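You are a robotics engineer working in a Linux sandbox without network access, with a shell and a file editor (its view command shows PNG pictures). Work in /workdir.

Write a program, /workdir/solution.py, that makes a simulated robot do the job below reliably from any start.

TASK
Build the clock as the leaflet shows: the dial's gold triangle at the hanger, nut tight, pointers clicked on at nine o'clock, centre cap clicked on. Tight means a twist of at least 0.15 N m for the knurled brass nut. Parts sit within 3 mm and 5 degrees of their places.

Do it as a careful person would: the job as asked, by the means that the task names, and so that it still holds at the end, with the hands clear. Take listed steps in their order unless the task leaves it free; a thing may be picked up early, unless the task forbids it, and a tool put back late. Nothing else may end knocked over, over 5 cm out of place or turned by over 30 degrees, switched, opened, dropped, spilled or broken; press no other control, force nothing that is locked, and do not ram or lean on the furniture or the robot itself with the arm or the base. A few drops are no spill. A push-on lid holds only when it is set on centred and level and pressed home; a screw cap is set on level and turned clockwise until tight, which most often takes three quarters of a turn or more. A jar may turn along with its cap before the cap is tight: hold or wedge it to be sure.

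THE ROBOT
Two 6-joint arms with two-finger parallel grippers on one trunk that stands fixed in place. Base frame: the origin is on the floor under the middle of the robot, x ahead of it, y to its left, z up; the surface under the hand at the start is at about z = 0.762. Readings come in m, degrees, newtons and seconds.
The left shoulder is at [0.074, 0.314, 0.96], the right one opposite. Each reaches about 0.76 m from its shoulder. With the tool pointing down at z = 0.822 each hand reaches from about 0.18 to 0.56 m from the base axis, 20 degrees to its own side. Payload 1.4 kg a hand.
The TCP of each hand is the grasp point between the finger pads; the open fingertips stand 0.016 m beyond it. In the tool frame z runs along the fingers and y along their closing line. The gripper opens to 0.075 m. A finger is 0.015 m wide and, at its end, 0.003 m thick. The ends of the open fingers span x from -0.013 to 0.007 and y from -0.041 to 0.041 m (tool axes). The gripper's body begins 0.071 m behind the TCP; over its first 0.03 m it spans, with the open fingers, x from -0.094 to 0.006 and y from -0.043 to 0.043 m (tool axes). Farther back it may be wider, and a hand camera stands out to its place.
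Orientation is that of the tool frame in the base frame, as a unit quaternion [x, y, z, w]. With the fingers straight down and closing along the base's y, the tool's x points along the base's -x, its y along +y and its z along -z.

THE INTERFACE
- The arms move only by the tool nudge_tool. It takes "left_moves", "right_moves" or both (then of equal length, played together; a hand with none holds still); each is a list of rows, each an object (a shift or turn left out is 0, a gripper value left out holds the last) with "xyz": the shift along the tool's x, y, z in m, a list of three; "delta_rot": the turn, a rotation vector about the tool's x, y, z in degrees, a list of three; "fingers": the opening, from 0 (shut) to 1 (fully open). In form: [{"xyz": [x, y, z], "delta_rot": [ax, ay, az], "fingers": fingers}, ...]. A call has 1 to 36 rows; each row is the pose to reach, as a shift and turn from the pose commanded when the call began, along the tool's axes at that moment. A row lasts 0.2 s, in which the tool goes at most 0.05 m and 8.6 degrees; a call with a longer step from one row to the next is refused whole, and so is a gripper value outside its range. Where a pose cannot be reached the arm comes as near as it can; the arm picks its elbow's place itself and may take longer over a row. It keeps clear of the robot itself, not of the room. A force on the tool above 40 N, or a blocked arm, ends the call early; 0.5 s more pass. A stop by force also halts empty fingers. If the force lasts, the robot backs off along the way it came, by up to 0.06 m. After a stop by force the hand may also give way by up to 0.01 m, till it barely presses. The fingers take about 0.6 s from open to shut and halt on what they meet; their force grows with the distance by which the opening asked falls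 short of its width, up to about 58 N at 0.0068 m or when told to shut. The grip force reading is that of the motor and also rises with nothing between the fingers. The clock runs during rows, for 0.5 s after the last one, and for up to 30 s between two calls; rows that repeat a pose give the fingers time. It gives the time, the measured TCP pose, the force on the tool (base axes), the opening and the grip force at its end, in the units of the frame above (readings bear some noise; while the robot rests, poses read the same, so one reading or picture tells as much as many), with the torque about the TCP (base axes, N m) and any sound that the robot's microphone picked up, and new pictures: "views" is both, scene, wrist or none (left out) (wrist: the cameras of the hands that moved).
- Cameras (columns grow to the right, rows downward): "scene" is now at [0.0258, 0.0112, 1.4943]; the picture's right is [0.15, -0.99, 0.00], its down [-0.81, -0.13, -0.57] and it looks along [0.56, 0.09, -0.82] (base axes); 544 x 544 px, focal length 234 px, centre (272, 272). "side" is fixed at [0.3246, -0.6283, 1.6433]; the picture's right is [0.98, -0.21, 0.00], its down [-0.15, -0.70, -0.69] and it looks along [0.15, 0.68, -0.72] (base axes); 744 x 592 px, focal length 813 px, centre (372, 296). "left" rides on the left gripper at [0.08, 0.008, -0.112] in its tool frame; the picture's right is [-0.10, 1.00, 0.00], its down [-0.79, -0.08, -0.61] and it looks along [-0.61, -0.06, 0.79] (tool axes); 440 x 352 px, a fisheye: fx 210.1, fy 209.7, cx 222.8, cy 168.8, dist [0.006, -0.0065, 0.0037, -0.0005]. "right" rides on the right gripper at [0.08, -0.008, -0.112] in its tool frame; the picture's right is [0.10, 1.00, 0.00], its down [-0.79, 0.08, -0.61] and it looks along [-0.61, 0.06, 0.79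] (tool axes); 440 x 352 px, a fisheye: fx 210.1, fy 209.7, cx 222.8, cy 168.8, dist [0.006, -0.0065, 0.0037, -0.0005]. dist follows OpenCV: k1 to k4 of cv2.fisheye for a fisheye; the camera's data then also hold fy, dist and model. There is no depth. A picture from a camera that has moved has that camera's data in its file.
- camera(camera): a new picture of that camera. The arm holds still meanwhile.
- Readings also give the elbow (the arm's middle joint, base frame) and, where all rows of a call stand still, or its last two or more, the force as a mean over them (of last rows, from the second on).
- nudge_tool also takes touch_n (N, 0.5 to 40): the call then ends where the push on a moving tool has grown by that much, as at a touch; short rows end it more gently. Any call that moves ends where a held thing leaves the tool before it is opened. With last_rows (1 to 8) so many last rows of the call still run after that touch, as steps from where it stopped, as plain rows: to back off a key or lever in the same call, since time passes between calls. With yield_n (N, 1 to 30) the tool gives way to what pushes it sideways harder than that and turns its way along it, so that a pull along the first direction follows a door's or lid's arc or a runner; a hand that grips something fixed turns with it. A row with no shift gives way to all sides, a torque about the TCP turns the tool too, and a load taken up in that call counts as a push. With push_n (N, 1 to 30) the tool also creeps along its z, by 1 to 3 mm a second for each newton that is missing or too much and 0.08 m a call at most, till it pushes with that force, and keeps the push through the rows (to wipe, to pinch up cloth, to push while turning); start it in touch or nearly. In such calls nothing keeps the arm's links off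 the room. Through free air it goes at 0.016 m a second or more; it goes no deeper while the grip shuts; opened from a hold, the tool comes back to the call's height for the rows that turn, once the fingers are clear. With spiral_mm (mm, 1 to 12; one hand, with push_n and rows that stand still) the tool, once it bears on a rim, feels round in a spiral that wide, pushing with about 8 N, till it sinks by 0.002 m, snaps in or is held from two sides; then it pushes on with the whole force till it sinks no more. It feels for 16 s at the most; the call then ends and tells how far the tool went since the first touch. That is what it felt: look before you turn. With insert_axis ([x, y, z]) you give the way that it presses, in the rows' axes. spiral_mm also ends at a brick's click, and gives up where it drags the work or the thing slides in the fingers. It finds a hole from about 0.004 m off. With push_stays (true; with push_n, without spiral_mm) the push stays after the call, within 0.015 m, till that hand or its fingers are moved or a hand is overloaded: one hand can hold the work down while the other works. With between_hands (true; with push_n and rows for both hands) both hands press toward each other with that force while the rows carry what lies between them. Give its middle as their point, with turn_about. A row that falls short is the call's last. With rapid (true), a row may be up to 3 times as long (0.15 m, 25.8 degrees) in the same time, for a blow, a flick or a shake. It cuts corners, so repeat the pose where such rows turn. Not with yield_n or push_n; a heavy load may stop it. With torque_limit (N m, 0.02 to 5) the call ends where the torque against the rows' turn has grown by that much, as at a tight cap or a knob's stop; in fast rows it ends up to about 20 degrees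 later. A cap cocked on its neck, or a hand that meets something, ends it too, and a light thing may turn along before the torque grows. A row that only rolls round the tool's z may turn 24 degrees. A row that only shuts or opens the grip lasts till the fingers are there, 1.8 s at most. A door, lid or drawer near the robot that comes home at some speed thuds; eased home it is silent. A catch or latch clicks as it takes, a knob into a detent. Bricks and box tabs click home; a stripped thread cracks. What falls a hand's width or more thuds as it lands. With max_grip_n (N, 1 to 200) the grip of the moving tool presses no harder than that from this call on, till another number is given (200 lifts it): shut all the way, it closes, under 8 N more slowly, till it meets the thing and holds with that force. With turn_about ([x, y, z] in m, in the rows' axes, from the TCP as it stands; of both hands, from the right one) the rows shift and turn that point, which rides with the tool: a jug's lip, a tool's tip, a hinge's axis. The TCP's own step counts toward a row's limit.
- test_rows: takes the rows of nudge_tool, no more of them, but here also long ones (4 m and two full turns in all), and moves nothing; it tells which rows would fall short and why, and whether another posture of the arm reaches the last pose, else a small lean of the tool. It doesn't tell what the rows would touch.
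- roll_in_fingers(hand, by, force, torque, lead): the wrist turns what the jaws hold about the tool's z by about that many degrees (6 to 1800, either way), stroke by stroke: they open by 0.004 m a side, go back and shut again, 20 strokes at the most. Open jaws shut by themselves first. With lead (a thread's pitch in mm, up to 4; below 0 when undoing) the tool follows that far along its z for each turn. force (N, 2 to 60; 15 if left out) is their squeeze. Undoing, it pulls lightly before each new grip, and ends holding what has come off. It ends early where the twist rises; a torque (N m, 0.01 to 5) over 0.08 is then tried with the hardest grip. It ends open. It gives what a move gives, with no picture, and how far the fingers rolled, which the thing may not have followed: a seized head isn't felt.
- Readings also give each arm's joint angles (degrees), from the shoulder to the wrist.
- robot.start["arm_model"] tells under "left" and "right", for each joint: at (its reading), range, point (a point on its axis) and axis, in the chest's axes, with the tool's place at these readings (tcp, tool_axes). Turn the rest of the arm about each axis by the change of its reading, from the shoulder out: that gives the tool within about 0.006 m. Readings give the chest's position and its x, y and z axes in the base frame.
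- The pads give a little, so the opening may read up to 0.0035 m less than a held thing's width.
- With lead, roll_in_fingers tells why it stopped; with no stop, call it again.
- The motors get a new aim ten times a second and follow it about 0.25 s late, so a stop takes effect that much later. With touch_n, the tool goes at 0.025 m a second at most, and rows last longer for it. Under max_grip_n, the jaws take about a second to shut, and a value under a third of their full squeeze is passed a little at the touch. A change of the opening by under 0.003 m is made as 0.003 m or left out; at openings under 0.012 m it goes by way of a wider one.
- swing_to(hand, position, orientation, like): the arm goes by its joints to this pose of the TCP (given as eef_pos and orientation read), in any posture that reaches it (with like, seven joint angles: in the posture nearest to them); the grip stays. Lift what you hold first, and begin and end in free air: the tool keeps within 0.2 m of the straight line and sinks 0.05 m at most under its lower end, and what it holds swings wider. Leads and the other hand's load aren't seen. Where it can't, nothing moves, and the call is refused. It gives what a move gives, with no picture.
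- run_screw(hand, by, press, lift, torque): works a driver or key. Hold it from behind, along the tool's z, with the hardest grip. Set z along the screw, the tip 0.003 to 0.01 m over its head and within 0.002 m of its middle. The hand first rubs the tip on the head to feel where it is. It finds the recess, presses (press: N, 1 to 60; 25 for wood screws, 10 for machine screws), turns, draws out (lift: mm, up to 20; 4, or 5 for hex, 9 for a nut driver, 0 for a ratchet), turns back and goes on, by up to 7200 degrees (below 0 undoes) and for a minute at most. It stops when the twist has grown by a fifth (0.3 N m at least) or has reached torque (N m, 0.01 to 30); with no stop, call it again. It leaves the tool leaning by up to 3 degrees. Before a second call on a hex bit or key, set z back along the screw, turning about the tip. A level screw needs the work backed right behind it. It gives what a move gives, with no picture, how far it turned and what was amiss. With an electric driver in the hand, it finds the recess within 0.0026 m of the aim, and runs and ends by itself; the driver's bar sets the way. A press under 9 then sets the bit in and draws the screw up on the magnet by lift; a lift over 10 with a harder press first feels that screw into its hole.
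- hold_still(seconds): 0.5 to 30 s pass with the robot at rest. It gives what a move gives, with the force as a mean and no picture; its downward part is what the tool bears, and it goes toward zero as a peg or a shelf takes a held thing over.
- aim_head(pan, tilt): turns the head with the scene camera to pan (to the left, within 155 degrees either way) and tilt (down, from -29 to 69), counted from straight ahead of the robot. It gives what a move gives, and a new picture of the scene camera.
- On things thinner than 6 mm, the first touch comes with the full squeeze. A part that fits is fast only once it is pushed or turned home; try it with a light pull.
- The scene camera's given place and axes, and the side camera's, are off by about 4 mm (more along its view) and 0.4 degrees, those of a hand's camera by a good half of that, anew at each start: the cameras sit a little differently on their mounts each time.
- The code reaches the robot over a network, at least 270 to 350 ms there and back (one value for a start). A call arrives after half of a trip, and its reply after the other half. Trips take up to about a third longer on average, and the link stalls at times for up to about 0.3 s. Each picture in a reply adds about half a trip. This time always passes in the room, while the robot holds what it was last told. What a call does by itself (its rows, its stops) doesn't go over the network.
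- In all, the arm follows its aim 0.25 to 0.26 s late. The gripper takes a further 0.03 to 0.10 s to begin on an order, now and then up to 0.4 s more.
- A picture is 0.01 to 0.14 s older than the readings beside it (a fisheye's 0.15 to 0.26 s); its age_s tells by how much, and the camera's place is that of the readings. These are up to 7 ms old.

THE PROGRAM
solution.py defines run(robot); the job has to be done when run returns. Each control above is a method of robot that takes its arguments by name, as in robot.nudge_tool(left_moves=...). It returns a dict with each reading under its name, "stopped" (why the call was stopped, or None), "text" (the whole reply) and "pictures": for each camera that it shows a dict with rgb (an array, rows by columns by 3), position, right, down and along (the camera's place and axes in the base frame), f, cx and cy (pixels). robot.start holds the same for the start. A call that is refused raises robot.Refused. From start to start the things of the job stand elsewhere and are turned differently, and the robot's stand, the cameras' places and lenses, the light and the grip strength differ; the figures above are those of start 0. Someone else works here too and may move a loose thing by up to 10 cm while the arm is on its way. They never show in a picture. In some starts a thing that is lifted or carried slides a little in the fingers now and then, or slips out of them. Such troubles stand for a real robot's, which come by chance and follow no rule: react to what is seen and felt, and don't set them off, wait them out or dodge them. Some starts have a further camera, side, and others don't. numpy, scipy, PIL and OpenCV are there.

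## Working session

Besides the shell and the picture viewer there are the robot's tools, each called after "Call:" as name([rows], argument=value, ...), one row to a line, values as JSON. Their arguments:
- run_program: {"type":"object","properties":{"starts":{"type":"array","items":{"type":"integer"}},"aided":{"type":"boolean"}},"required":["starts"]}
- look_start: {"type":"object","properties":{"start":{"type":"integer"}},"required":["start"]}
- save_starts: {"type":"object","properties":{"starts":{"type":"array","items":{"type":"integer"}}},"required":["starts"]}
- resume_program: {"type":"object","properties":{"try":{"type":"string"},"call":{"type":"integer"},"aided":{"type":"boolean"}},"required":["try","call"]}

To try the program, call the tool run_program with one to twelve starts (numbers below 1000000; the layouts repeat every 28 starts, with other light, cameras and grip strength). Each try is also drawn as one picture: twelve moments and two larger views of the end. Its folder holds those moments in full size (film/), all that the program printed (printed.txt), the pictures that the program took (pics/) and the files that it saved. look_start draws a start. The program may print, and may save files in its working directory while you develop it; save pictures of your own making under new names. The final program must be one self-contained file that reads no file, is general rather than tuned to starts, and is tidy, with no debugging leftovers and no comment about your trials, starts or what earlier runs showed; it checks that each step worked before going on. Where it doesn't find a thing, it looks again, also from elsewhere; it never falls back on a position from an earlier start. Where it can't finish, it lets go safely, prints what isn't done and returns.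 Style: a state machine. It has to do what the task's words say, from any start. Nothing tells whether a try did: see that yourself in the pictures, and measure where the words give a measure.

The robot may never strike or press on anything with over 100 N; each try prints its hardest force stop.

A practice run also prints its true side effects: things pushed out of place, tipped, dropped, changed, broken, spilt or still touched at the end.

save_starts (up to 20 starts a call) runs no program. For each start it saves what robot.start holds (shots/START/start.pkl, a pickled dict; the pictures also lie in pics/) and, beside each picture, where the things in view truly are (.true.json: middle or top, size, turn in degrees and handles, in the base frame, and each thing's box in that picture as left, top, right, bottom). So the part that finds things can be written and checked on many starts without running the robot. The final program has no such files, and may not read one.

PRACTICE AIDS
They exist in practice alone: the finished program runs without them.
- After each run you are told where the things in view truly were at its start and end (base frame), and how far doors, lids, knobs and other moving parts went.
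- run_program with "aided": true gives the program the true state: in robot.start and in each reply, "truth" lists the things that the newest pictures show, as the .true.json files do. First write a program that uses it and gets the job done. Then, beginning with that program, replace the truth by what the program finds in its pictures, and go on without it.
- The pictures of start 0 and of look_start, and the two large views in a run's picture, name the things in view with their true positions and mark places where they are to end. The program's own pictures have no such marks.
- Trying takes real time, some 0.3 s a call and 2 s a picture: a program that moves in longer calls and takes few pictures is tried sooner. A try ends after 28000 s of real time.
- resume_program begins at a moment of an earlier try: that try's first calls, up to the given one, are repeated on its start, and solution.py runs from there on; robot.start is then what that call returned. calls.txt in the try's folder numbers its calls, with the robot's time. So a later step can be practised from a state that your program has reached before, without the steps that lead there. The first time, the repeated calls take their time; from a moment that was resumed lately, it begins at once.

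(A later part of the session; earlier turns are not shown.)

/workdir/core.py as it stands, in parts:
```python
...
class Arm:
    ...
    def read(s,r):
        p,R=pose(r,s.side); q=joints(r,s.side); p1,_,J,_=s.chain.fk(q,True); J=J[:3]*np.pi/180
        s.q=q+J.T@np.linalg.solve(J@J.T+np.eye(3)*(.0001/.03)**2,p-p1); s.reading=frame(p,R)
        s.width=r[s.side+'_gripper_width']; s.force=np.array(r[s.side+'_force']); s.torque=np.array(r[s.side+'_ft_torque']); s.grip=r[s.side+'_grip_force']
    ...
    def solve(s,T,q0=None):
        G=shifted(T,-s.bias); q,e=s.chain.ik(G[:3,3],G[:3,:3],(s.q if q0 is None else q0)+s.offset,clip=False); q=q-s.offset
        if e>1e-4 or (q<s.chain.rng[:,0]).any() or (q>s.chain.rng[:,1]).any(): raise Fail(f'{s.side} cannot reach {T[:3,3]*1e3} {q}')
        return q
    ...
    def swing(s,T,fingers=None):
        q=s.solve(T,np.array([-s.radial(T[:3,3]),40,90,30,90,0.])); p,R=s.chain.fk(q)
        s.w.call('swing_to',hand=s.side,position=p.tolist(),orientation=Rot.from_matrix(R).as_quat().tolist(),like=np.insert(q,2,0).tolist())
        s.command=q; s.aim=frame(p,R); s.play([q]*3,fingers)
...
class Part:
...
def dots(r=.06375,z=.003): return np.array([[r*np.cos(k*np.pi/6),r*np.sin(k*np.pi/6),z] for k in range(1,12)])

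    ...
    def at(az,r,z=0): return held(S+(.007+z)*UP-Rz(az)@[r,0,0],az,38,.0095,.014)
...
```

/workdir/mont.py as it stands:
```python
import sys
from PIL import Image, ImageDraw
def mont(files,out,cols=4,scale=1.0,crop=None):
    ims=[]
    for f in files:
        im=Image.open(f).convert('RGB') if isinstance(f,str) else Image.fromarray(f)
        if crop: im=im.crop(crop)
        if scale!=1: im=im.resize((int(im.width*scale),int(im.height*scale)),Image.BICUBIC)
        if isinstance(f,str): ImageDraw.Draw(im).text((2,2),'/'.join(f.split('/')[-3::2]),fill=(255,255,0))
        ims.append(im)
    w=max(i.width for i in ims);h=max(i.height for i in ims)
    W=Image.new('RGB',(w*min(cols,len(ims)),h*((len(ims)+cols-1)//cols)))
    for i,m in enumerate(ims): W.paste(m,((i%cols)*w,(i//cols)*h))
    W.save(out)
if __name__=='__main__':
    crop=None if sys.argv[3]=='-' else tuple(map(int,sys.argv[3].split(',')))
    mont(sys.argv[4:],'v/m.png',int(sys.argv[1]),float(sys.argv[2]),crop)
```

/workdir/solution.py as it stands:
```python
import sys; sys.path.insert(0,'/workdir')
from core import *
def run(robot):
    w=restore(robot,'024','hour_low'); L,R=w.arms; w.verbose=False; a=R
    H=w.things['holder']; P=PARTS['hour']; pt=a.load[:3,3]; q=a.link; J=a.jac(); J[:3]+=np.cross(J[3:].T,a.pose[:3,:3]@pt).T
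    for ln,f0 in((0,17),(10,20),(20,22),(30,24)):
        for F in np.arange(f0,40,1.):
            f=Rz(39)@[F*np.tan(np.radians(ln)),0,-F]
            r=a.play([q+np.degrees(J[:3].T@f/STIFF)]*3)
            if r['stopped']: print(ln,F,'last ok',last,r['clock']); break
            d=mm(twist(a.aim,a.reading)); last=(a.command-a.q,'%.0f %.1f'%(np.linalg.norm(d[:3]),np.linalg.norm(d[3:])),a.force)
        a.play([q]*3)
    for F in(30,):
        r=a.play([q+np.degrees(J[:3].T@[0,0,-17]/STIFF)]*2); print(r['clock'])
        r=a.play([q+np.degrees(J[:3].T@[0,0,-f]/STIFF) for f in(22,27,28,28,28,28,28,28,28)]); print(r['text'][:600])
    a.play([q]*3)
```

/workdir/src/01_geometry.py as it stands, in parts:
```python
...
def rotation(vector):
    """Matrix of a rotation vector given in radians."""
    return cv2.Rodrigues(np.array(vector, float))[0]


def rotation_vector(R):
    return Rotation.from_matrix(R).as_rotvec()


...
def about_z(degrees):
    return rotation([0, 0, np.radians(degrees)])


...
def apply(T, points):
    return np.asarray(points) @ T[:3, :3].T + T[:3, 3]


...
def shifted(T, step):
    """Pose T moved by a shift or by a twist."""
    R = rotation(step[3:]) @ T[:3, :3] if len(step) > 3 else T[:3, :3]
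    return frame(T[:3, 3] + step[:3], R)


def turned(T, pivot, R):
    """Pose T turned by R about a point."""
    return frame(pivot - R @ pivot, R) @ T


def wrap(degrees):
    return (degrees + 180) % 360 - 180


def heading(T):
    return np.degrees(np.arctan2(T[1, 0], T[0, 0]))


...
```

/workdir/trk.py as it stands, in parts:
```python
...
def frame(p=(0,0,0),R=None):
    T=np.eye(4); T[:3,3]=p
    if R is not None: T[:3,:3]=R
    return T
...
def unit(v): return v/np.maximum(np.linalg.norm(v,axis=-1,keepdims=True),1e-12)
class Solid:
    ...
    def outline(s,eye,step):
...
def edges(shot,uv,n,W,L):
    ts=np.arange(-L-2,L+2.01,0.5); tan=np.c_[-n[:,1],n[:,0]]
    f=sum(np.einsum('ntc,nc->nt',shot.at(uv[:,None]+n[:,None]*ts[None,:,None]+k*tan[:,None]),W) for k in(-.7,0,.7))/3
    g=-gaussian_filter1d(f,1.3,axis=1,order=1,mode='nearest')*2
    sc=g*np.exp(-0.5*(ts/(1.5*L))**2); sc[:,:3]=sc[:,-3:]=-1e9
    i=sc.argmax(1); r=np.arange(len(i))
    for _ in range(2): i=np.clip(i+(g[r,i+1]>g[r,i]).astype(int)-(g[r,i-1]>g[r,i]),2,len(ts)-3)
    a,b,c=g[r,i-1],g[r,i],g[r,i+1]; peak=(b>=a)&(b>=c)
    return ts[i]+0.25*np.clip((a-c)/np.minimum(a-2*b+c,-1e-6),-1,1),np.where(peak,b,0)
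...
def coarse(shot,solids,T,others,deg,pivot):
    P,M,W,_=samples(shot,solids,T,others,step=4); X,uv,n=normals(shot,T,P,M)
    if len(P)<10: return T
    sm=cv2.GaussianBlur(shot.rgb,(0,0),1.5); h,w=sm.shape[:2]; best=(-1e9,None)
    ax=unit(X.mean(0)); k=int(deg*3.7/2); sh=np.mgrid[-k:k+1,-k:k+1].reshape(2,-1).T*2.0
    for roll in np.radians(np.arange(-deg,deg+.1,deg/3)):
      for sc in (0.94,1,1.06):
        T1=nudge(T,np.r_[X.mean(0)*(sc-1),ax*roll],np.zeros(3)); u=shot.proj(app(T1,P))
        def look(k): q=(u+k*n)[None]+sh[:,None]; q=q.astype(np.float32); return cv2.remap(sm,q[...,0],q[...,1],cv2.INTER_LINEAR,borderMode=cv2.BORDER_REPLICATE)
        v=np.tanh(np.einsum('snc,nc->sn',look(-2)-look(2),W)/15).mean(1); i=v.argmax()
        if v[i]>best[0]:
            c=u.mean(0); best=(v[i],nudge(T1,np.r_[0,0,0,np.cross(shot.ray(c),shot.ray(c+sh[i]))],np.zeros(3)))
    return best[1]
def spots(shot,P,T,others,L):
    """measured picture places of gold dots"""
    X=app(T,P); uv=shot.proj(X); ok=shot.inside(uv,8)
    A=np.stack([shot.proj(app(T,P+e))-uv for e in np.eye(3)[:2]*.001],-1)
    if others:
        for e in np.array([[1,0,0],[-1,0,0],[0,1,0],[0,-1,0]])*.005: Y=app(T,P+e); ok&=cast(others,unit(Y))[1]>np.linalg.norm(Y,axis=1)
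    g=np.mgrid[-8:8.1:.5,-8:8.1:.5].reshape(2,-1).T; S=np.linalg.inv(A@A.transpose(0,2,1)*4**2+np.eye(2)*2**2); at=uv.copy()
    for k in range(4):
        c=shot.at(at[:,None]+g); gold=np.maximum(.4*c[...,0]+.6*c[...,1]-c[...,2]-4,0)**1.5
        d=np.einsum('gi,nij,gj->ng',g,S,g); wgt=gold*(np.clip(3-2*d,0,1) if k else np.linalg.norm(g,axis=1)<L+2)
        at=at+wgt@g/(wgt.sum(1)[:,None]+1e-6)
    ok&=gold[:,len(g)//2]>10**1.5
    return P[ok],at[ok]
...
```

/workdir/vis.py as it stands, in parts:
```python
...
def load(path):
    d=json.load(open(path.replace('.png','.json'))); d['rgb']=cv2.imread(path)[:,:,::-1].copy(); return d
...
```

View /workdir/v/m.png

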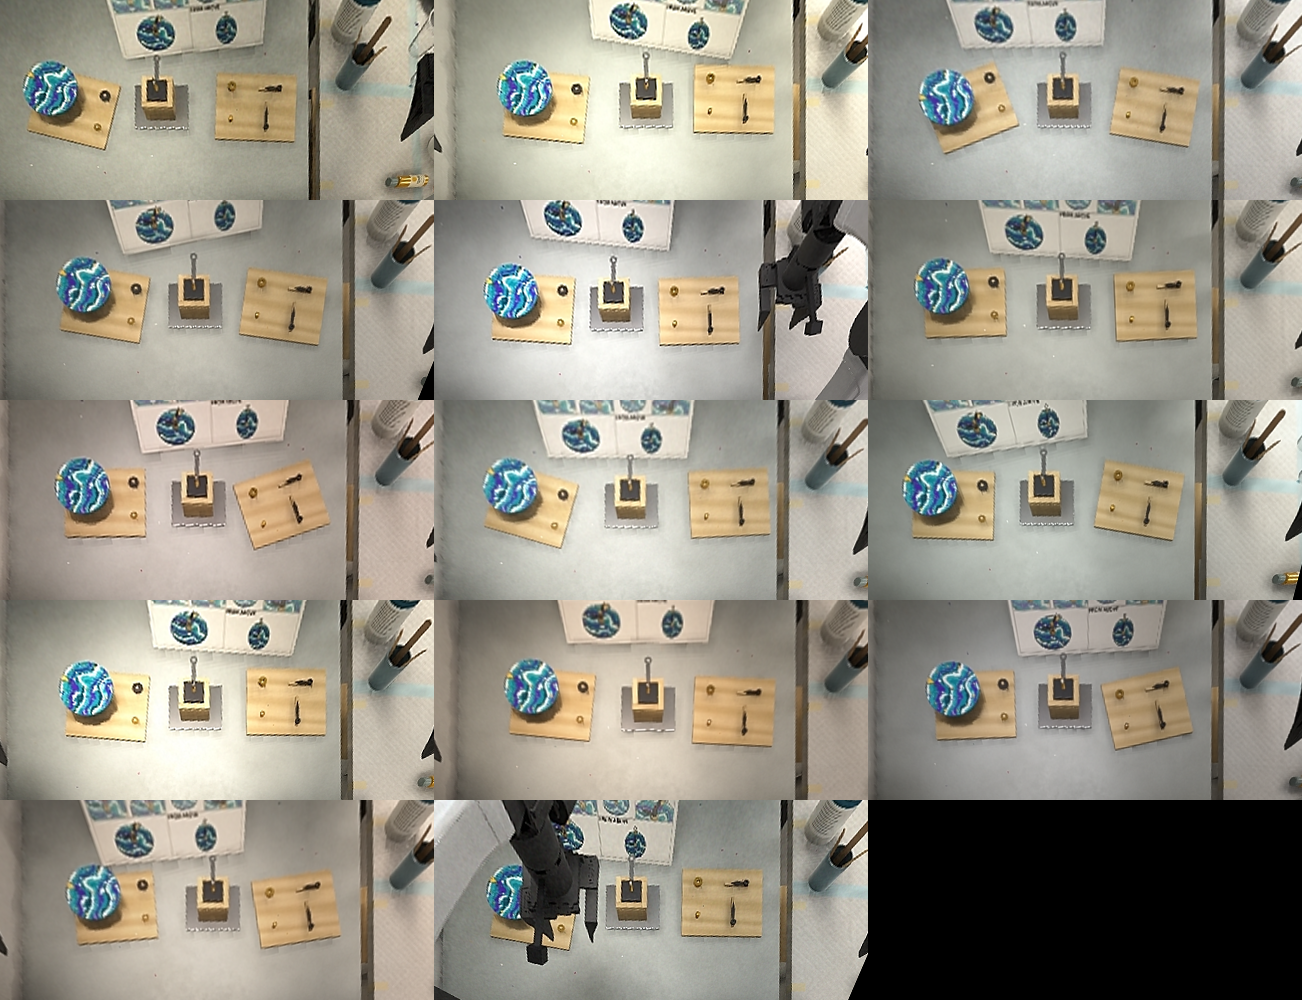

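```bash
cd /workdir && cat > src/03_pictures.py <<'EOF'

# ---------------------------------------------------------------- pictures

COLOURS = {'table': (1, 1, 1), 'steel': (1, 1, 1), 'white': (1, 1, 1), 'wood': (1, 0.79, 0.5),
           'brass': (1, 0.68, 0.12), 'resin': (0.15, 0.6, 0.72), 'black': (0, 0, 0), 'robot': (0, 0, 0)}
MATERIALS = list(COLOURS)


def contrast(inside, outside):
    """Weights on red, green and blue that tell one material from another; zero if none do."""
    a, b = np.array(COLOURS[inside], float), np.array(COLOURS[outside], float)
    if outside == 'robot' or np.allclose(a, b):
        return np.zeros(3)
    if not a.any() or not b.any():
        return unit(a) - unit(b)
    if {inside, outside} == {'brass', 'resin'}:
        return np.array([0.6, 0.15, -0.75]) * (1 if inside == 'brass' else -1)
    if 'resin' in (inside, outside):
        return np.array([-1.0 if inside == 'resin' else 1.0, 0, 0])
    return unit(a - (a @ unit(b)) * unit(b))


CONTRAST = np.array([[contrast(a, b) for b in MATERIALS] for a in MATERIALS])


class Shot:
    """A picture with its camera model; colours are balanced on a part known to be grey."""

    def __init__(self, picture):
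        rgb = np.asarray(picture['rgb'], np.float32)
        self.dist = picture.get('dist')
        self.focal = np.array([picture['f'], picture.get('fy', picture['f'])])
        self.centre = np.array([picture['cx'], picture['cy']]) - 0.5
        u, _, vt = np.linalg.svd(np.array([picture['right'], picture['down'], picture['along']]).T)
        self.pose = frame(picture['position'], u @ vt)
        if self.dist is None:
            grey = np.median(rgb[136:-136, 136:-136].reshape(-1, 3), 0)
        else:
            grey = rgb[285:345, 170:270].reshape(-1, 3).mean(0)   # the gripper's body
        self.rgb = rgb * (grey.mean() / np.maximum(grey, 1)).astype(np.float32)

    def bend(self, angle):
        return 1 + sum(k * angle ** (2 * i + 2) for i, k in enumerate(self.dist))

    def project(self, X):
        """Pixels of points given in the camera's frame."""
        if self.dist is None:
            return X[..., :2] / np.maximum(X[..., 2:], 1e-3) * self.focal + self.centre
        radius = np.maximum(np.hypot(X[..., 0], X[..., 1]), 1e-12)
        angle = np.arctan2(radius, X[..., 2])
        return X[..., :2] * (angle * self.bend(angle) / radius)[..., None] * self.focal + self.centre

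    def ray(self, pixel):
        flat = (pixel - self.centre) / self.focal
        if self.dist is None:
            return unit(np.r_[flat, 1])
        angle = radius = np.linalg.norm(flat)
        for _ in range(5):
            angle = radius / self.bend(angle)
        return np.r_[unit(flat) * np.sin(angle), np.cos(angle)]

    def inside(self, pixels, margin=4):
        within = ((pixels > margin) & (pixels < np.array(self.rgb.shape[1::-1]) - 1 - margin)).all(-1)
        if self.dist is not None:
            within &= np.linalg.norm(pixels - self.centre, axis=-1) < 222 - margin
        return within


def sample(image, pixels):
    """Interpolated values of an image at a two-dimensional array of pixels."""
    pixels = pixels.astype(np.float32)
    return cv2.remap(image, pixels[..., 0], pixels[..., 1], cv2.INTER_LINEAR, borderMode=cv2.BORDER_REPLICATE)


def placed(bodies, T):
    """Bodies, each with its pose, moved by T."""
    return [(solid, T @ pose) for solid, pose in bodies]


def at_origin(solids):
    return [(solid, np.eye(4)) for solid in solids]


def cast(bodies, rays):
    """First body (in the camera's frame) on each ray, -1 for none, and its distance."""
    distances = np.array([solid.hit(inv(T)[:3, 3], rays @ T[:3, :3]) for solid, T in bodies])
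    nearest = distances.min(0)
    return np.where(np.isfinite(nearest), distances.argmin(0), -1), nearest


def visible_edges(shot, bodies, T, others, spacing=2.0):
    """Outline points of a model that should show as clear edges, with normals, colour weights and owners."""
    pixel = 1 / shot.focal[0]
    points, normals, owners = [], [], []
    for i, (solid, pose) in enumerate(bodies):
        p, n = solid.outline(inv(T @ pose)[:3, 3], spacing * pixel * (1 if solid.size < 0.04 else 1.5))
        points.append(apply(pose, p))
        normals.append(n @ pose[:3, :3].T)
        owners.append(np.full(len(p), i))
    points, normals, owners = np.vstack(points), np.vstack(normals), np.concatenate(owners)
    keep = shot.inside(shot.project(apply(T, points)))
    points, normals, owners = points[keep], normals[keep], owners[keep]
    scene = placed(bodies, T) + list(others)
    materials = np.array([MATERIALS.index(solid.material) for solid, _ in scene] + [MATERIALS.index('table')])
    rays, outward = unit(apply(T, points)), normals @ T[:3, :3].T
    hits = cast(scene, unit(np.vstack([rays + outward * pixel * k for k in (-0.3, -2, 0.4, 2)])))[0].reshape(4, -1)
    seen = materials[hits]
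    weights = CONTRAST[materials[owners], seen[2]]
    keep = (hits[0] == owners) & (seen[1] == materials[owners]) & (seen[2] == seen[3]) & weights.any(1)
    return points[keep], normals[keep], weights[keep], owners[keep]


def picture_normals(shot, T, points, normals):
    X, outward = apply(T, points), normals @ T[:3, :3].T
    pixels = shot.project(X)
    tangent = unit(shot.project(X + 1e-4 * np.cross(unit(X), outward)) - pixels)
    across = np.c_[-tangent[:, 1], tangent[:, 0]]
    return pixels, across * np.sign(np.sum(across * (shot.project(X + 1e-4 * outward) - pixels), 1))[:, None]


def find_edges(shot, pixels, across, weights, reach):
    """Offset and strength of the best edge along each normal."""
    steps = np.arange(-reach - 2, reach + 2.01, 0.5)
    lines = pixels[:, None] + across[:, None] * steps[None, :, None]
    along = np.c_[-across[:, 1], across[:, 0]][:, None]
    profile = sum(np.einsum('ntc,nc->nt', sample(shot.rgb, lines + k * along), weights) for k in (-0.7, 0, 0.7)) / 3
    slope = -2 * gaussian_filter1d(profile, 1.3, axis=1, order=1, mode='nearest')
    score = slope * np.exp(-0.5 * (steps / (1.5 * reach)) ** 2)
    score[:, :3] = score[:, -3:] = -1e9
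    i, row = score.argmax(1), np.arange(len(pixels))
    for _ in range(2):
        climb = (slope[row, i + 1] > slope[row, i]).astype(int) - (slope[row, i - 1] > slope[row, i])
        i = np.clip(i + climb, 2, len(steps) - 3)
    a, b, c = slope[row, i - 1], slope[row, i], slope[row, i + 1]
    offset = steps[i] + 0.25 * np.clip((a - c) / np.minimum(a - 2 * b + c, -1e-6), -1, 1)
    return offset, np.where((b >= a) & (b >= c), b, 0)


def find_dots(shot, dots, T, others, reach):
    """The gold dots that show, and their middles in the picture."""
    pixels = shot.project(apply(T, dots))
    clear = shot.inside(pixels, 8)
    for step in ([1, 0, 0], [-1, 0, 0], [0, 1, 0], [0, -1, 0]):
        X = apply(T, dots + 0.005 * np.array(step))
        clear &= cast(others, unit(X))[1] > np.linalg.norm(X, axis=1)
    spread = np.stack([shot.project(apply(T, dots + step)) - pixels for step in np.eye(3)[:2] * 0.004], -1)
    shape = np.linalg.inv(spread @ spread.transpose(0, 2, 1) + 4 * np.eye(2))
    grid = np.mgrid[-8:8.1:0.5, -8:8.1:0.5].reshape(2, -1).T
    window = np.clip(3 - 2 * np.einsum('gi,nij,gj->ng', grid, shape, grid), 0, 1)
    for mask in [np.linalg.norm(grid, axis=1) < reach + 2] + [window] * 3:
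        gold = np.maximum(sample(shot.rgb, pixels[:, None] + grid) @ [0.4, 0.6, -1] - 4, 0)
        weight = gold ** 1.5 * mask
        pixels = pixels + weight @ grid / (weight.sum(1)[:, None] + 1e-6)
    clear &= gold[:, len(grid) // 2] > 10
    return dots[clear], pixels[clear]


def search(shot, bodies, T, others, degrees):
    """Pose within some degrees of the view whose outline lies best on the picture's edges."""
    points, normals, weights, _ = visible_edges(shot, bodies, T, others, spacing=4)
    if len(points) < 10:
        return T
    across = picture_normals(shot, T, points, normals)[1]
    smooth = cv2.GaussianBlur(shot.rgb, (0, 0), 1.5)
    middle = apply(T, points).mean(0)
    count = int(np.radians(degrees) * shot.focal[0] / 2)
    shifts = np.mgrid[-count:count + 1, -count:count + 1].reshape(2, -1).T * 2.0
    best, found = -np.inf, T
    for roll in np.radians(np.linspace(-degrees, degrees, 7)):
        for scale in (0.94, 1, 1.06):
            tried = shifted(turned(T, ORIGIN, rotation(unit(middle) * roll)), middle * (scale - 1))
            pixels = shot.project(apply(tried, points))
            inner, outer = (sample(smooth, pixels + k * across + shifts[:, None]) for k in (-2, 2))
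            scores = np.tanh(np.einsum('snc,nc->sn', inner - outer, weights) / 15).mean(1)
            if scores.max() > best:
                best, centre = scores.max(), pixels.mean(0)
                swing = np.cross(shot.ray(centre), shot.ray(centre + shifts[scores.argmax()]))
                found = turned(tried, ORIGIN, rotation(swing))
    return found


def belief(shift, degrees, axes=np.eye(3)):
    """Information matrix of a pose known to these standard deviations along and about the axes."""
    deviations = np.r_[np.broadcast_to(shift, 3), np.radians(np.broadcast_to(degrees, 3))]
    both = np.kron(np.eye(2), axes)
    return both @ np.diag(deviations ** -2.0) @ both.T


class Fit:
    """The pose of a model in the camera's frame, fitted to a picture's edges from a first guess.

    prior is the belief in the guess, about pivot; share is the part of the outline that was found.
    """

    def __init__(self, shot, bodies, guess, others, prior, pivot=None, reaches=(6, 4, 2.5, 2, 2), dots=None):
        self.pose, self.share, self.found, self.owners = guess, 0.0, np.zeros(0, bool), np.zeros(0, int)
        self.information = prior
        pivot = guess[:3, 3] if pivot is None else pivot
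        for reach in reaches:
            points, normals, weights, owners = visible_edges(shot, bodies, self.pose, others)
            if len(points) < 6:
                return
            pixels, across = picture_normals(shot, self.pose, points, normals)
            offset, strength = find_edges(shot, pixels, across, weights, reach)
            goals, trust = pixels + across * offset[:, None], np.clip((strength - 1.5) / 4, 0, 1)
            if dots is not None:
                shown, middles = find_dots(shot, dots, self.pose, placed(bodies[1:], self.pose) + others, reach)
                points, goals = np.vstack([points, shown, shown]), np.vstack([goals, middles, middles])
                across = np.vstack([across, np.repeat(np.eye(2), len(shown), 0)])
                trust, owners = np.r_[trust, [6] * 2 * len(shown)], np.r_[owners, [-1] * 2 * len(shown)]
            for scale in (reach, reach / 2, max(reach / 3, 0.8), max(reach / 4, 0.8)):
                X = apply(self.pose, points)
                pixels = shot.project(X)
                misses = np.sum((goals - pixels) * across, 1)
                slopes = np.stack([np.sum((shot.project(X + 1e-5 * e) - pixels) * across, 1)
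                                   for e in np.eye(3)], 1) / 1e-5
                J = np.c_[slopes, np.cross(X - pivot, slopes)]
                weight = 4 * trust / (1 + (misses / scale) ** 2) ** 2
                moved = self.pose @ inv(guess)
                drift = np.r_[apply(moved, pivot) - pivot, rotation_vector(moved[:3, :3])]
                self.information = J.T @ (J * weight[:, None]) + prior
                step = np.linalg.solve(self.information, J.T @ (weight * misses) - prior @ drift)
                self.pose = shifted(turned(self.pose, pivot, rotation(step[3:])), step[:3])
        misses = np.sum((goals - shot.project(apply(self.pose, points))) * across, 1)
        self.points, self.owners, self.found = points, owners, (np.abs(misses) < 1) & (trust > 0.3)
        self.share = self.found.mean()


def triangle_angle(shot, T):
    """Where the gold triangle lies on a dial at pose T (camera's frame), and how well the pattern matches."""
    angles, radii = np.radians(np.arange(0, 360, 0.5)), np.arange(0.052, 0.074, 0.001)[:, None]
    x, y = radii * np.cos(angles), radii * np.sin(angles)
    pixels = shot.project(apply(T, np.stack([x, y, np.full_like(x, DIAL_THICKNESS)], -1)))
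    colours = sample(shot.rgb, pixels)
    gold = np.clip(6 * (colours[..., 0] - colours[..., 2]) / (colours.sum(-1) + 30), 0, 1) * shot.inside(pixels)
    pattern = np.clip(((x - 0.0535) * 0.55 - np.abs(y)) / 0.001 + 0.5, 0, 1)
    for hour, (dx, dy, _) in enumerate(DIAL_DOTS, 1):
        pattern += np.exp(-((x - dx) ** 2 + (y - dy) ** 2) / (2 * (0.002 if hour % 3 else 0.003) ** 2))
    pattern -= pattern.mean(1, keepdims=True)
    match = np.fft.irfft((np.fft.rfft(gold) * np.conj(np.fft.rfft(pattern))).sum(0))
    return wrap(np.degrees(angles[match.argmax()])), match.max() / (pattern ** 2).sum()

EOF
cat > src/04_survey.py <<'EOF'

# ---------------------------------------------------------------- finding things from the head

MAP_STEP = 0.003
MAP_X, MAP_Y = np.meshgrid(np.arange(0.25, 0.85, MAP_STEP), np.arange(-0.65, 0.70, MAP_STEP), indexing='ij')


def colour_maps(shot):
    """How much each pixel looks like wood, like the dial's resin and like black plastic."""
    red, _, blue = np.moveaxis(cv2.GaussianBlur(shot.rgb, (0, 0), 0.7), -1, 0)
    warmth = (red - blue) / (red + blue + 20)
    bright = shot.rgb.max(-1)
    return {'wood': np.clip((warmth - 0.07) / 0.07, 0, 1), 'resin': np.clip((-warmth - 0.05) / 0.1, 0, 1),
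            'black': np.clip((0.7 - bright / (cv2.blur(bright, (15, 15)) + 1)) / 0.2, 0, 1)}


def locate(shot, patches, headings):
    """Level pose that best matches patches of (colour, height, weight, test of x and y), and its score."""
    maps = colour_maps(shot)
    views = []
    for colour, height, _, _ in patches:
        pixels = shot.project(apply(inv(shot.pose), np.stack([MAP_X, MAP_Y, np.full_like(MAP_X, height)], -1)))
        views.append(sample(maps[colour], pixels) * shot.inside(pixels))
    grid = np.mgrid[-60:61, -60:61].transpose(1, 2, 0) * MAP_STEP
    best, found = -np.inf, None
    for angle in headings:
        x, y = np.moveaxis(grid @ about_z(angle)[:2, :2], -1, 0)
        score = 0
        for view, (_, _, weight, test) in zip(views, patches):
            kernel = test(x, y).astype(np.float32)
            score = score + weight * cv2.filter2D(view, -1, kernel / kernel.sum(), borderType=cv2.BORDER_CONSTANT)
        if score.max() > best:
            best, i = score.max(), score.argmax()
            found = frame([MAP_X.flat[i], MAP_Y.flat[i], 0], about_z(angle))
    return found, best


def rectangle(half_x, half_y, at=(0, 0), band=None):
    """Test for a rectangle, or for a band of this width just inside (below zero) or outside it."""
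    def test(x, y):
        out = np.maximum(np.abs(x - at[0]) - half_x, np.abs(y - at[1]) - half_y)
        return out < 0 if band is None else (out > min(band, 0)) & (out < max(band, 0))
    return test


def circle(radius, at):
    return lambda x, y: np.hypot(x - at[0], y - at[1]) < radius


BOARD_PATCHES = [('wood', BOARD_TOP, 1, rectangle(*BOARD_HALF, band=-0.02)),
                 ('wood', BOARD_TOP, -1, rectangle(*BOARD_HALF, band=0.02))]
DIAL_PATCH = ('resin', BOARD_TOP + 0.052, 1, circle(DIAL_RADIUS, (0.01, 0.04)))
PATCHES = {
    'dial board': BOARD_PATCHES + [DIAL_PATCH],
    'pointer board': BOARD_PATCHES + [DIAL_PATCH[:2] + (-1, DIAL_PATCH[3])],
    'clock': [('black', MOVEMENT_TOP, 1, rectangle(0.027, 0.027)),
              ('wood', MOVEMENT_TOP - 0.007, 1, rectangle(0.042, 0.042, band=-0.01)),
              ('wood', MOVEMENT_TOP - 0.007, -1, rectangle(0.047, 0.047, band=0.03))],
}

EOF
cat > build.sh <<'EOF'
#!/bin/bash
# build.sh [dev]
cd /workdir; cat src/0*.py > clock.py
if [ "$1" = final ]; then cp clock.py solution.py; fi
EOF
chmod +x build.sh; ./build.sh
cat > t13.py <<'EOF'
import pickle,time,json
from clock import *
np.set_printoptions(precision=1,suppress=True,linewidth=200)
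lay=np.load('v/layout.npy'); print(lay[0])
for s in range(28):
    st=pickle.load(open(f'shots/{s}/start.pkl','rb')); sh=Shot(st['pictures']['scene']); t=time.time(); out=[]
    for n in PATCHES:
        T,sc=locate(sh,PATCHES[n],np.arange(-45,46,3)); out.append('%s %.2f %s %.0f'%(n[:4],sc,T[:2,3]*1e3,heading(T)))
    print(s,*out,'| %.1fs'%(time.time()-t),lay[s])
EOF
python3 t13.py
```

```text
[  0.    0.2   0.5   0.3 -14.    0.5  -0.3  -2.   56. ]
0 dial 1.58 [526. 430.] -15 poin 0.88 [ 529. -116.] 0 cloc 1.39 [523. 163.] 0 | 1.4s [  0.    0.2   0.5   0.3 -14.    0.5  -0.3  -2.   56. ]
1 dial 1.54 [532. 262.] -12 poin 0.87 [ 547. -299.] 3 cloc 1.35 [523. -44.] 0 | 1.5s [  1.   -0.    0.5   0.3 -13.    0.5  -0.3   5.   57. ]
2 dial 1.43 [532. 316.] -6 poin 0.89 [ 553. -248.] 0 cloc 0.82 [529. 223.] -9 | 1.4s [ 2.   0.   0.5  0.3 -6.   0.5 -0.3 -1.  64. ]
3 dial 1.54 [514. 340.] -6 poin 0.90 [ 538. -203.] 3 cloc 1.22 [520.  55.] 0 | 1.4s [ 3.   0.1  0.5  0.3 -8.   0.5 -0.3  3.  62. ]
4 dial 1.53 [526. 349.] 21 poin 0.89 [ 529. -209.] -9 cloc 1.36 [529.  61.] 0 | 1.4s [ 4.   0.1  0.5  0.3 22.   0.5 -0.3 -9.  92. ]
5 dial 1.53 [538. 334.] -9 poin 0.87 [ 541. -188.] 9 cloc 1.21 [529.  58.] 0 | 1.5s [ 5.   0.1  0.5  0.3 -8.   0.5 -0.2  8.  62. ]
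6 dial 1.56 [541. 337.] -9 poin 0.89 [ 532. -197.] -9 cloc 1.33 [529.  64.] 0 | 1.4s [  6.    0.1   0.5   0.3 -10.    0.5  -0.3  -8.   60. ]
7 dial 1.55 [523. 334.] 6 poin 0.90 [ 544. -179.] -6 cloc 1.32 [529.  61.] 0 | 1.4s [ 7.   0.1  0.5  0.3  5.   0.5 -0.2 -5.  75. ]
8 dial 1.45 [526. 355.] -3 poin 0.90 [ 517. -143.] 0 cloc 0.90 [526. 259.] 0 | 1.6s [ 8.   0.1  0.5  0.3 -4.   0.5 -0.2  2.  66. ]
9 dial 1.23 [550. 235.] 3 poin 0.85 [ 538. -338.] 0 cloc 0.79 [ 631. -626.] -45 | 1.4s [ 9.  -0.   0.5  0.3  3.   0.5 -0.3 -2.  73. ]
10 dial 1.55 [541. 361.] 0 poin 0.88 [ 532. -209.] 3 cloc 1.43 [526.  64.] 0 | 1.4s [10.   0.1  0.5  0.3  1.   0.5 -0.3  2.  71. ]
11 dial 0.96 [517. 364.] 0 poin 0.63 [ 520. -209.] 0 cloc 0.82 [403. 313.] 0 | 1.3s [11.   0.1  0.5  0.3 -4.   0.5 -0.3  3.  66. ]
12 dial 1.57 [541. 337.] 0 poin 0.87 [ 538. -194.] 18 cloc 1.18 [532.  55.] 0 | 1.3s [12.   0.1  0.5  0.3  0.   0.5 -0.2 19.  70. ]
13 dial 0.96 [520. 307.] -6 poin 0.89 [ 550. -227.] -6 cloc 1.22 [526.  55.] 0 | 1.4s [13.   0.1  0.5  0.3 -6.   0.5 -0.3 -5.  64. ]
14 dial 1.53 [535. 361.] -15 poin 0.86 [ 541. -233.] 3 cloc 1.07 [526.  58.] 0 | 1.4s [ 14.    0.1   0.5   0.3 -16.    0.5  -0.3   3.   54. ]
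15 dial 1.52 [526. 358.] -9 poin 0.89 [ 526. -194.] -9 cloc 1.10 [523.  58.] 0 | 1.5s [ 15.    0.1   0.5   0.3 -10.    0.5  -0.3  -9.   60. ]
16 dial 1.59 [535. 394.] 0 poin 0.89 [ 550. -161.] -9 cloc 1.26 [538. 112.] 0 | 1.4s [ 16.    0.1   0.5   0.3  -2.    0.5  -0.3 -10.   68. ]
17 dial 1.26 [535. 322.] 0 poin 0.87 [ 520. -200.] -6 cloc 0.82 [535. 232.] -3 | 1.4s [17.   0.1  0.5  0.3 -1.   0.5 -0.2 -5.  69. ]
18 dial 1.24 [535. 328.] -3 poin 0.88 [ 544. -206.] 0 cloc 0.81 [454. 340.] -45 | 1.4s [18.   0.1  0.5  0.3 -5.   0.5 -0.3  0.  65. ]
19 dial 1.56 [520. 382.] 0 poin 0.88 [ 532. -176.] 12 cloc 1.08 [523. 100.] 0 | 1.4s [19.   0.1  0.5  0.3  1.   0.5 -0.3 12.  71. ]
20 dial 1.56 [538. 295.] -6 poin 0.89 [ 517. -248.] -3 cloc 1.12 [517.   7.] 0 | 1.5s [20.   0.   0.5  0.3 -5.   0.5 -0.3 -2.  65. ]
21 dial 1.32 [523. 361.] -15 poin 0.86 [ 523. -221.] -9 cloc 0.71 [442. 358.] -12 | 1.4s [ 21.    0.1   0.5   0.3 -14.    0.5  -0.3  -8.   56. ]
22 dial 1.53 [535. 331.] 3 poin 0.90 [ 526. -185.] 12 cloc 1.28 [529.  61.] 0 | 1.4s [22.   0.1  0.5  0.3  2.   0.5 -0.2 13.  72. ]
23 dial 1.54 [520. 346.] 6 poin 0.90 [ 520. -233.] 12 cloc 1.45 [520.  52.] 0 | 1.5s [23.   0.1  0.5  0.3  5.   0.5 -0.3 12.  75. ]
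24 dial 1.53 [526. 307.] 6 poin 0.89 [ 523. -236.] 9 cloc 1.24 [520.  13.] 0 | 1.4s [24.   0.   0.5  0.3  4.   0.5 -0.2  8.  74. ]
25 dial 1.49 [520. 391.] -3 poin 0.87 [ 517. -170.] 6 cloc 1.26 [517. 106.] 0 | 1.5s [25.   0.1  0.5  0.3 -4.   0.5 -0.3  5.  66. ]
26 dial 1.06 [520. 349.] -9 poin 0.94 [ 541. -212.] 0 cloc 1.22 [526.  55.] 0 | 1.5s [26.   0.1  0.5  0.3 -9.   0.5 -0.3  0.  61. ]
27 dial 1.53 [520. 325.] 0 poin 0.90 [ 526. -206.] 18 cloc 1.27 [526.  61.] 0 | 1.5s [27.   0.1  0.5  0.3 -1.   0.5 -0.3 17.  69. ]
```

```bash
cd /workdir && cat > t14.py <<'EOF'
import pickle,time,json,sys
from clock import *
from mont import mont
ims=[]
for s in map(int,sys.argv[1:]):
    st=pickle.load(open(f'shots/{s}/start.pkl','rb')); sh=Shot(st['pictures']['scene']); m=colour_maps(sh); print(s,st['left_eef_pos'],st['right_eef_pos'],st['left_joint angles'],st['right_joint angles'])
    px=sh.project(apply(inv(sh.pose),np.stack([MAP_X,MAP_Y,np.full_like(MAP_X,.81)],-1)))[::-1,::-1]
    ims+=[sample(sh.rgb,px).clip(0,255).astype(np.uint8),(sample(np.dstack([m['wood'],m['black'],m['resin']]).astype(np.float32),px)*255).astype(np.uint8)]
mont(ims,'v/m.png',4,.8)
EOF
python3 t14.py 2 8 9 11 17 18 21 14
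```

```text
2 [0.2655, 0.4565, 1.0162] [0.2639, -0.4675, 1.0161] [-32.2, 5.8, 0.0, 90.3, 84.4, 89.9, -31.5] [-34.1, 6.7, 0.0, 89.3, 84.3, 90.0, -33.4]
8 [0.237, 0.4919, 1.0163] [0.3992, -0.3014, 0.8832] [-40.6, 5.2, 0.0, 90.9, 84.1, 90.8, -39.8] [0.3, 26.6, 0.0, 93.8, 58.9, 91.0, -0.9]
9 [0.2839, 0.4336, 1.0164] [0.2403, -0.4896, 1.0168] [-26.0, 6.9, 0.0, 89.2, 84.4, 91.2, -25.3] [-40.4, 5.3, 0.0, 90.6, 84.1, 89.8, -39.7]
11 [0.3051, 0.1456, 1.0205] [0.2732, -0.4493, 1.0156] [28.6, 12.1, 0.0, 81.7, 85.2, 90.9, 27.9] [-29.5, 6.5, 0.0, 89.8, 84.2, 91.2, -28.7]
17 [0.2515, 0.4796, 1.0201] [0.2699, -0.4444, 1.0163] [-36.8, 5.2, 0.0, 90.0, 84.0, 91.0, -36.0] [-29.5, 6.1, 0.0, 90.1, 85.1, 90.4, -28.6]
18 [0.2564, 0.4742, 1.0172] [0.2664, -0.452, 1.0167] [-35.5, 6.2, 0.0, 89.7, 84.3, 91.0, -34.6] [-30.9, 5.9, 0.0, 90.3, 84.8, 90.9, -30.0]
21 [0.2473, 0.4755, 1.0161] [0.2725, -0.4463, 1.0168] [-36.6, 5.1, 0.0, 91.3, 84.3, 91.3, -35.7] [-29.6, 6.4, 0.0, 89.6, 84.8, 90.5, -28.6]
14 [0.2544, 0.4757, 1.0167] [0.2729, -0.4499, 1.0162] [-36.3, 5.9, 0.0, 90.1, 84.2, 90.3, -35.5] [-30.4, 7.0, 0.0, 89.1, 84.9, 89.9, -29.5]
```

View /workdir/v/m.png

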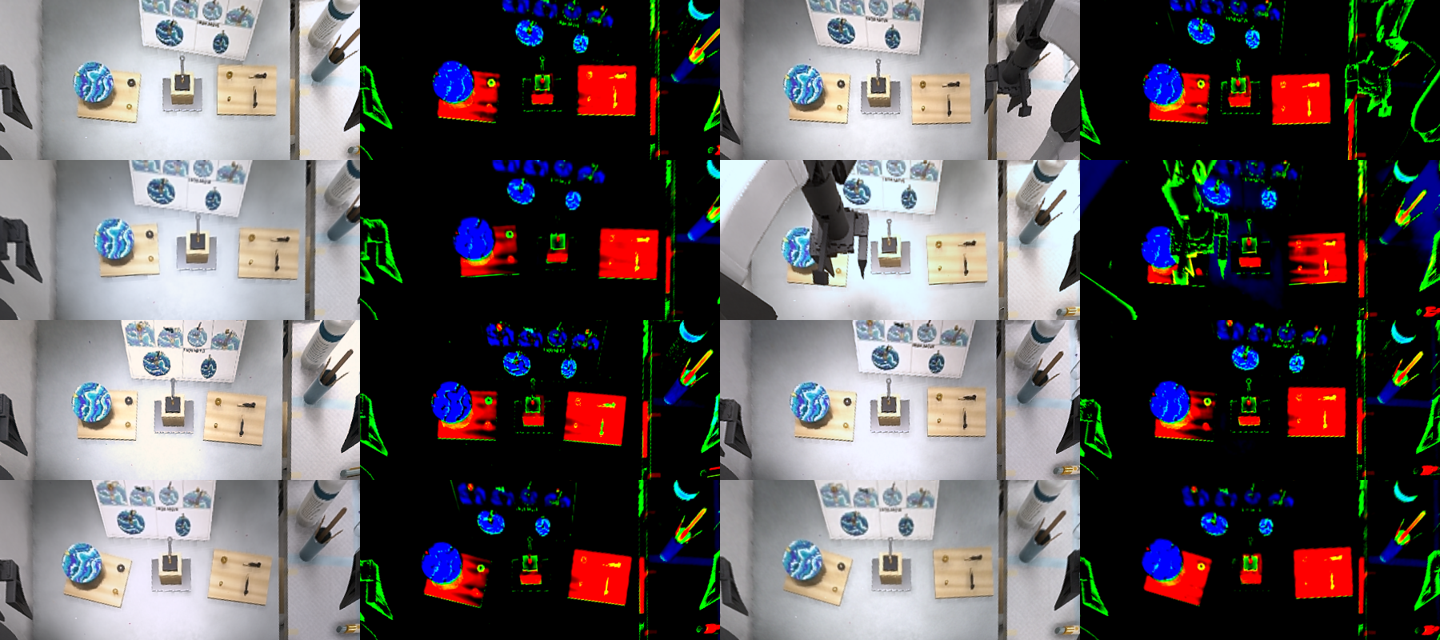

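```bash
cd /workdir && python3 - <<'EOF'
p='src/04_survey.py'; s=open(p).read()
s=s.replace("np.clip((warmth - 0.07) / 0.07, 0, 1)","np.clip((warmth - 0.04) / 0.06, 0, 1)")
s=s.replace("np.clip((0.7 - bright / (cv2.blur(bright, (15, 15)) + 1)) / 0.2, 0, 1)","np.clip((0.8 - bright / (cv2.blur(bright, (41, 41)) + 1)) / 0.2, 0, 1)")
s=s.replace("""              ('wood', MOVEMENT_TOP - 0.007, 1, rectangle(0.042, 0.042, band=-0.01)),
              ('wood', MOVEMENT_TOP - 0.007, -1, rectangle(0.047, 0.047, band=0.03))],""","""              ('black', MOVEMENT_TOP - 0.007, -1, rectangle(0.044, 0.044, band=-0.008)),
              ('wood', MOVEMENT_TOP - 0.037, 1, rectangle(0.017, 0.04, at=(-0.042, 0))),
              ('wood', MOVEMENT_TOP - 0.037, -1, rectangle(0.07, 0.05, band=0.03))],""")
open(p,'w').write(s)
EOF
./build.sh; cat > t13.py <<'EOF'
import pickle,time,json
from clock import *
np.set_printoptions(precision=0,suppress=True,linewidth=200)
lay=np.load('v/layout.npy')
for s in range(28):
    st=pickle.load(open(f'shots/{s}/start.pkl','rb')); sh=Shot(st['pictures']['scene']); t=time.time(); out=[]; l=lay[s]
    tr={'clock':(.53,l[1],0),'dial board':(l[2],l[1]+l[3],l[4]),'pointer board':(l[5],l[1]+l[6],l[7])}
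    for n in PATCHES:
        T,sc=locate(sh,PATCHES[n],np.arange(-45,46,3)); out.append('%s %.2f %s %.0f'%(n[:4],sc,(T[:2,3]-tr[n][:2])*1e3,heading(T)-tr[n][2]))
    print(s,*out,np.array(st['left_eef_pos']+st['right_eef_pos'])*100)
EOF
python3 t13.py
```

```text
0 dial 1.59 [-2.  3.] -1 poin 0.91 [-1.  6.] 2 cloc 1.84 [2. 6.] 0 [ 22.  50. 102.  29. -41. 102.]
1 dial 1.54 [-1. -7.] 1 poin 0.85 [-2. -3.] -2 cloc 1.85 [-1. -4.] 0 [ 28.  44. 102.  25. -48. 102.]
2 dial 1.53 [3. 7.] 0 poin 0.90 [4. 5.] 1 cloc 1.88 [5. 6.] 0 [ 27.  46. 102.  26. -47. 102.]
3 dial 1.57 [-8. -5.] 2 poin 0.91 [-1. -4.] 0 cloc 1.87 [-4. -2.] 0 [ 25.  48. 102.  27. -45. 102.]
4 dial 1.53 [5. 3.] -1 poin 0.87 [2. 1.] 0 cloc 1.86 [5. 1.] 0 [ 25.  48. 102.  27. -45. 102.]
5 dial 1.54 [ 4. -3.] -1 poin 0.86 [ 6. -2.] 1 cloc 1.86 [ 8. -2.] 0 [ 25.  48. 102.  27. -45. 102.]
6 dial 1.56 [-0.  4.] 1 poin 0.88 [4. 3.] -1 cloc 1.88 [5. 4.] 0 [ 25.  47. 102.  27. -45. 102.]
7 dial 1.53 [4. 3.] 1 poin 0.87 [ 0. -1.] -1 cloc 1.89 [5. 1.] 0 [ 25.  47. 102.  27. -45. 102.]
8 dial 1.53 [-6. -7.] 1 poin 0.90 [-9. -4.] -2 cloc 1.84 [-4. -7.] 0 [ 24.  49. 102.  40. -30.  88.]
9 dial 1.44 [ 8. -0.] 0 poin 0.90 [ 8. -7.] 2 cloc 1.89 [11. -4.] 0 [ 28.  43. 102.  24. -49. 102.]
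10 dial 1.55 [-1.  4.] -1 poin 0.86 [2. 3.] -2 cloc 1.89 [2. 4.] 0 [ 25.  48. 102.  27. -45. 102.]
11 dial 1.01 [-6.  9.] 1 poin 0.78 [-6.  3.] -3 cloc 1.86 [-4.  4.] 0 [ 31.  15. 102.  27. -45. 102.]
12 dial 1.58 [ 7. -3.] 0 poin 0.83 [ 9. -7.] -1 cloc 1.88 [11. -5.] 0 [ 25.  48. 102.  27. -44. 102.]
13 dial 0.99 [-5. -6.] 0 poin 0.88 [ 2. -6.] -1 cloc 1.86 [ 2. -5.] 0 [ 30.  14. 102.  27. -46. 102.]
14 dial 1.56 [ 4. -4.] 1 poin 0.89 [0. 3.] 0 cloc 1.84 [ 5. -2.] 0 [ 25.  48. 102.  27. -45. 102.]
15 dial 1.54 [-2. -2.] 1 poin 0.88 [-1. -1.] 0 cloc 1.86 [2. 1.] 0 [ 25.  48. 102.  27. -44. 102.]
16 dial 1.58 [11.  5.] 2 poin 0.86 [12.  4.] 1 cloc 1.85 [14.  5.] 0 [ 24.  49. 102.  28. -43. 102.]
17 dial 1.43 [ -3. -11.] 1 poin 0.89 [ -6. -13.] -1 cloc 1.87 [ -1. -11.] 0 [ 25.  48. 102.  27. -44. 102.]
18 dial 1.41 [-3.  3.] -1 poin 0.92 [-4. 10.] 0 cloc 1.85 [-1.  4.] 0 [ 26.  47. 102.  27. -45. 102.]
19 dial 1.60 [-3. -5.] -1 poin 0.85 [ -1. -13.] -0 cloc 1.87 [ -1. -10.] 0 [ 24.  49. 102.  28. -43. 102.]
20 dial 1.56 [-6. -1.] -1 poin 0.87 [-8. -2.] 2 cloc 1.89 [-4.  0.] 0 [ 26.  46. 102.  26. -47. 102.]
21 dial 1.49 [-1. -0.] -1 poin 0.88 [3. 0.] -1 cloc 1.85 [5. 1.] 0 [ 25.  48. 102.  27. -45. 102.]
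22 dial 1.55 [ 2. -3.] -2 poin 0.90 [2. 1.] -1 cloc 1.86 [2. 1.] 0 [ 25.  48. 102.  27. -44. 101.]
23 dial 1.53 [-6. -8.] 1 poin 0.86 [-8. -9.] -0 cloc 1.88 [-4. -8.] 0 [ 25.  48. 102.  27. -45. 102.]
24 dial 1.53 [-9.  6.] 2 poin 0.85 [-4.  1.] 1 cloc 1.90 [-4.  3.] 0 [ 27.  46. 102.  27. -47. 102.]
25 dial 1.55 [-9. -4.] 1 poin 0.91 [-6. -2.] 1 cloc 1.80 [-4. -4.] 0 [ 23.  49. 102.  29. -43. 102.]
26 dial 1.06 [-1. -3.] 0 poin 0.93 [-6. -5.] 0 cloc 1.90 [ 2. -5.] 0 [ 30.  16. 102.  27. -45. 102.]
27 dial 1.55 [-3. -1.] 1 poin 0.89 [-0.  0.] 1 cloc 1.88 [2. 1.] 0 [ 26.  48. 102.  27. -45. 102.]
```

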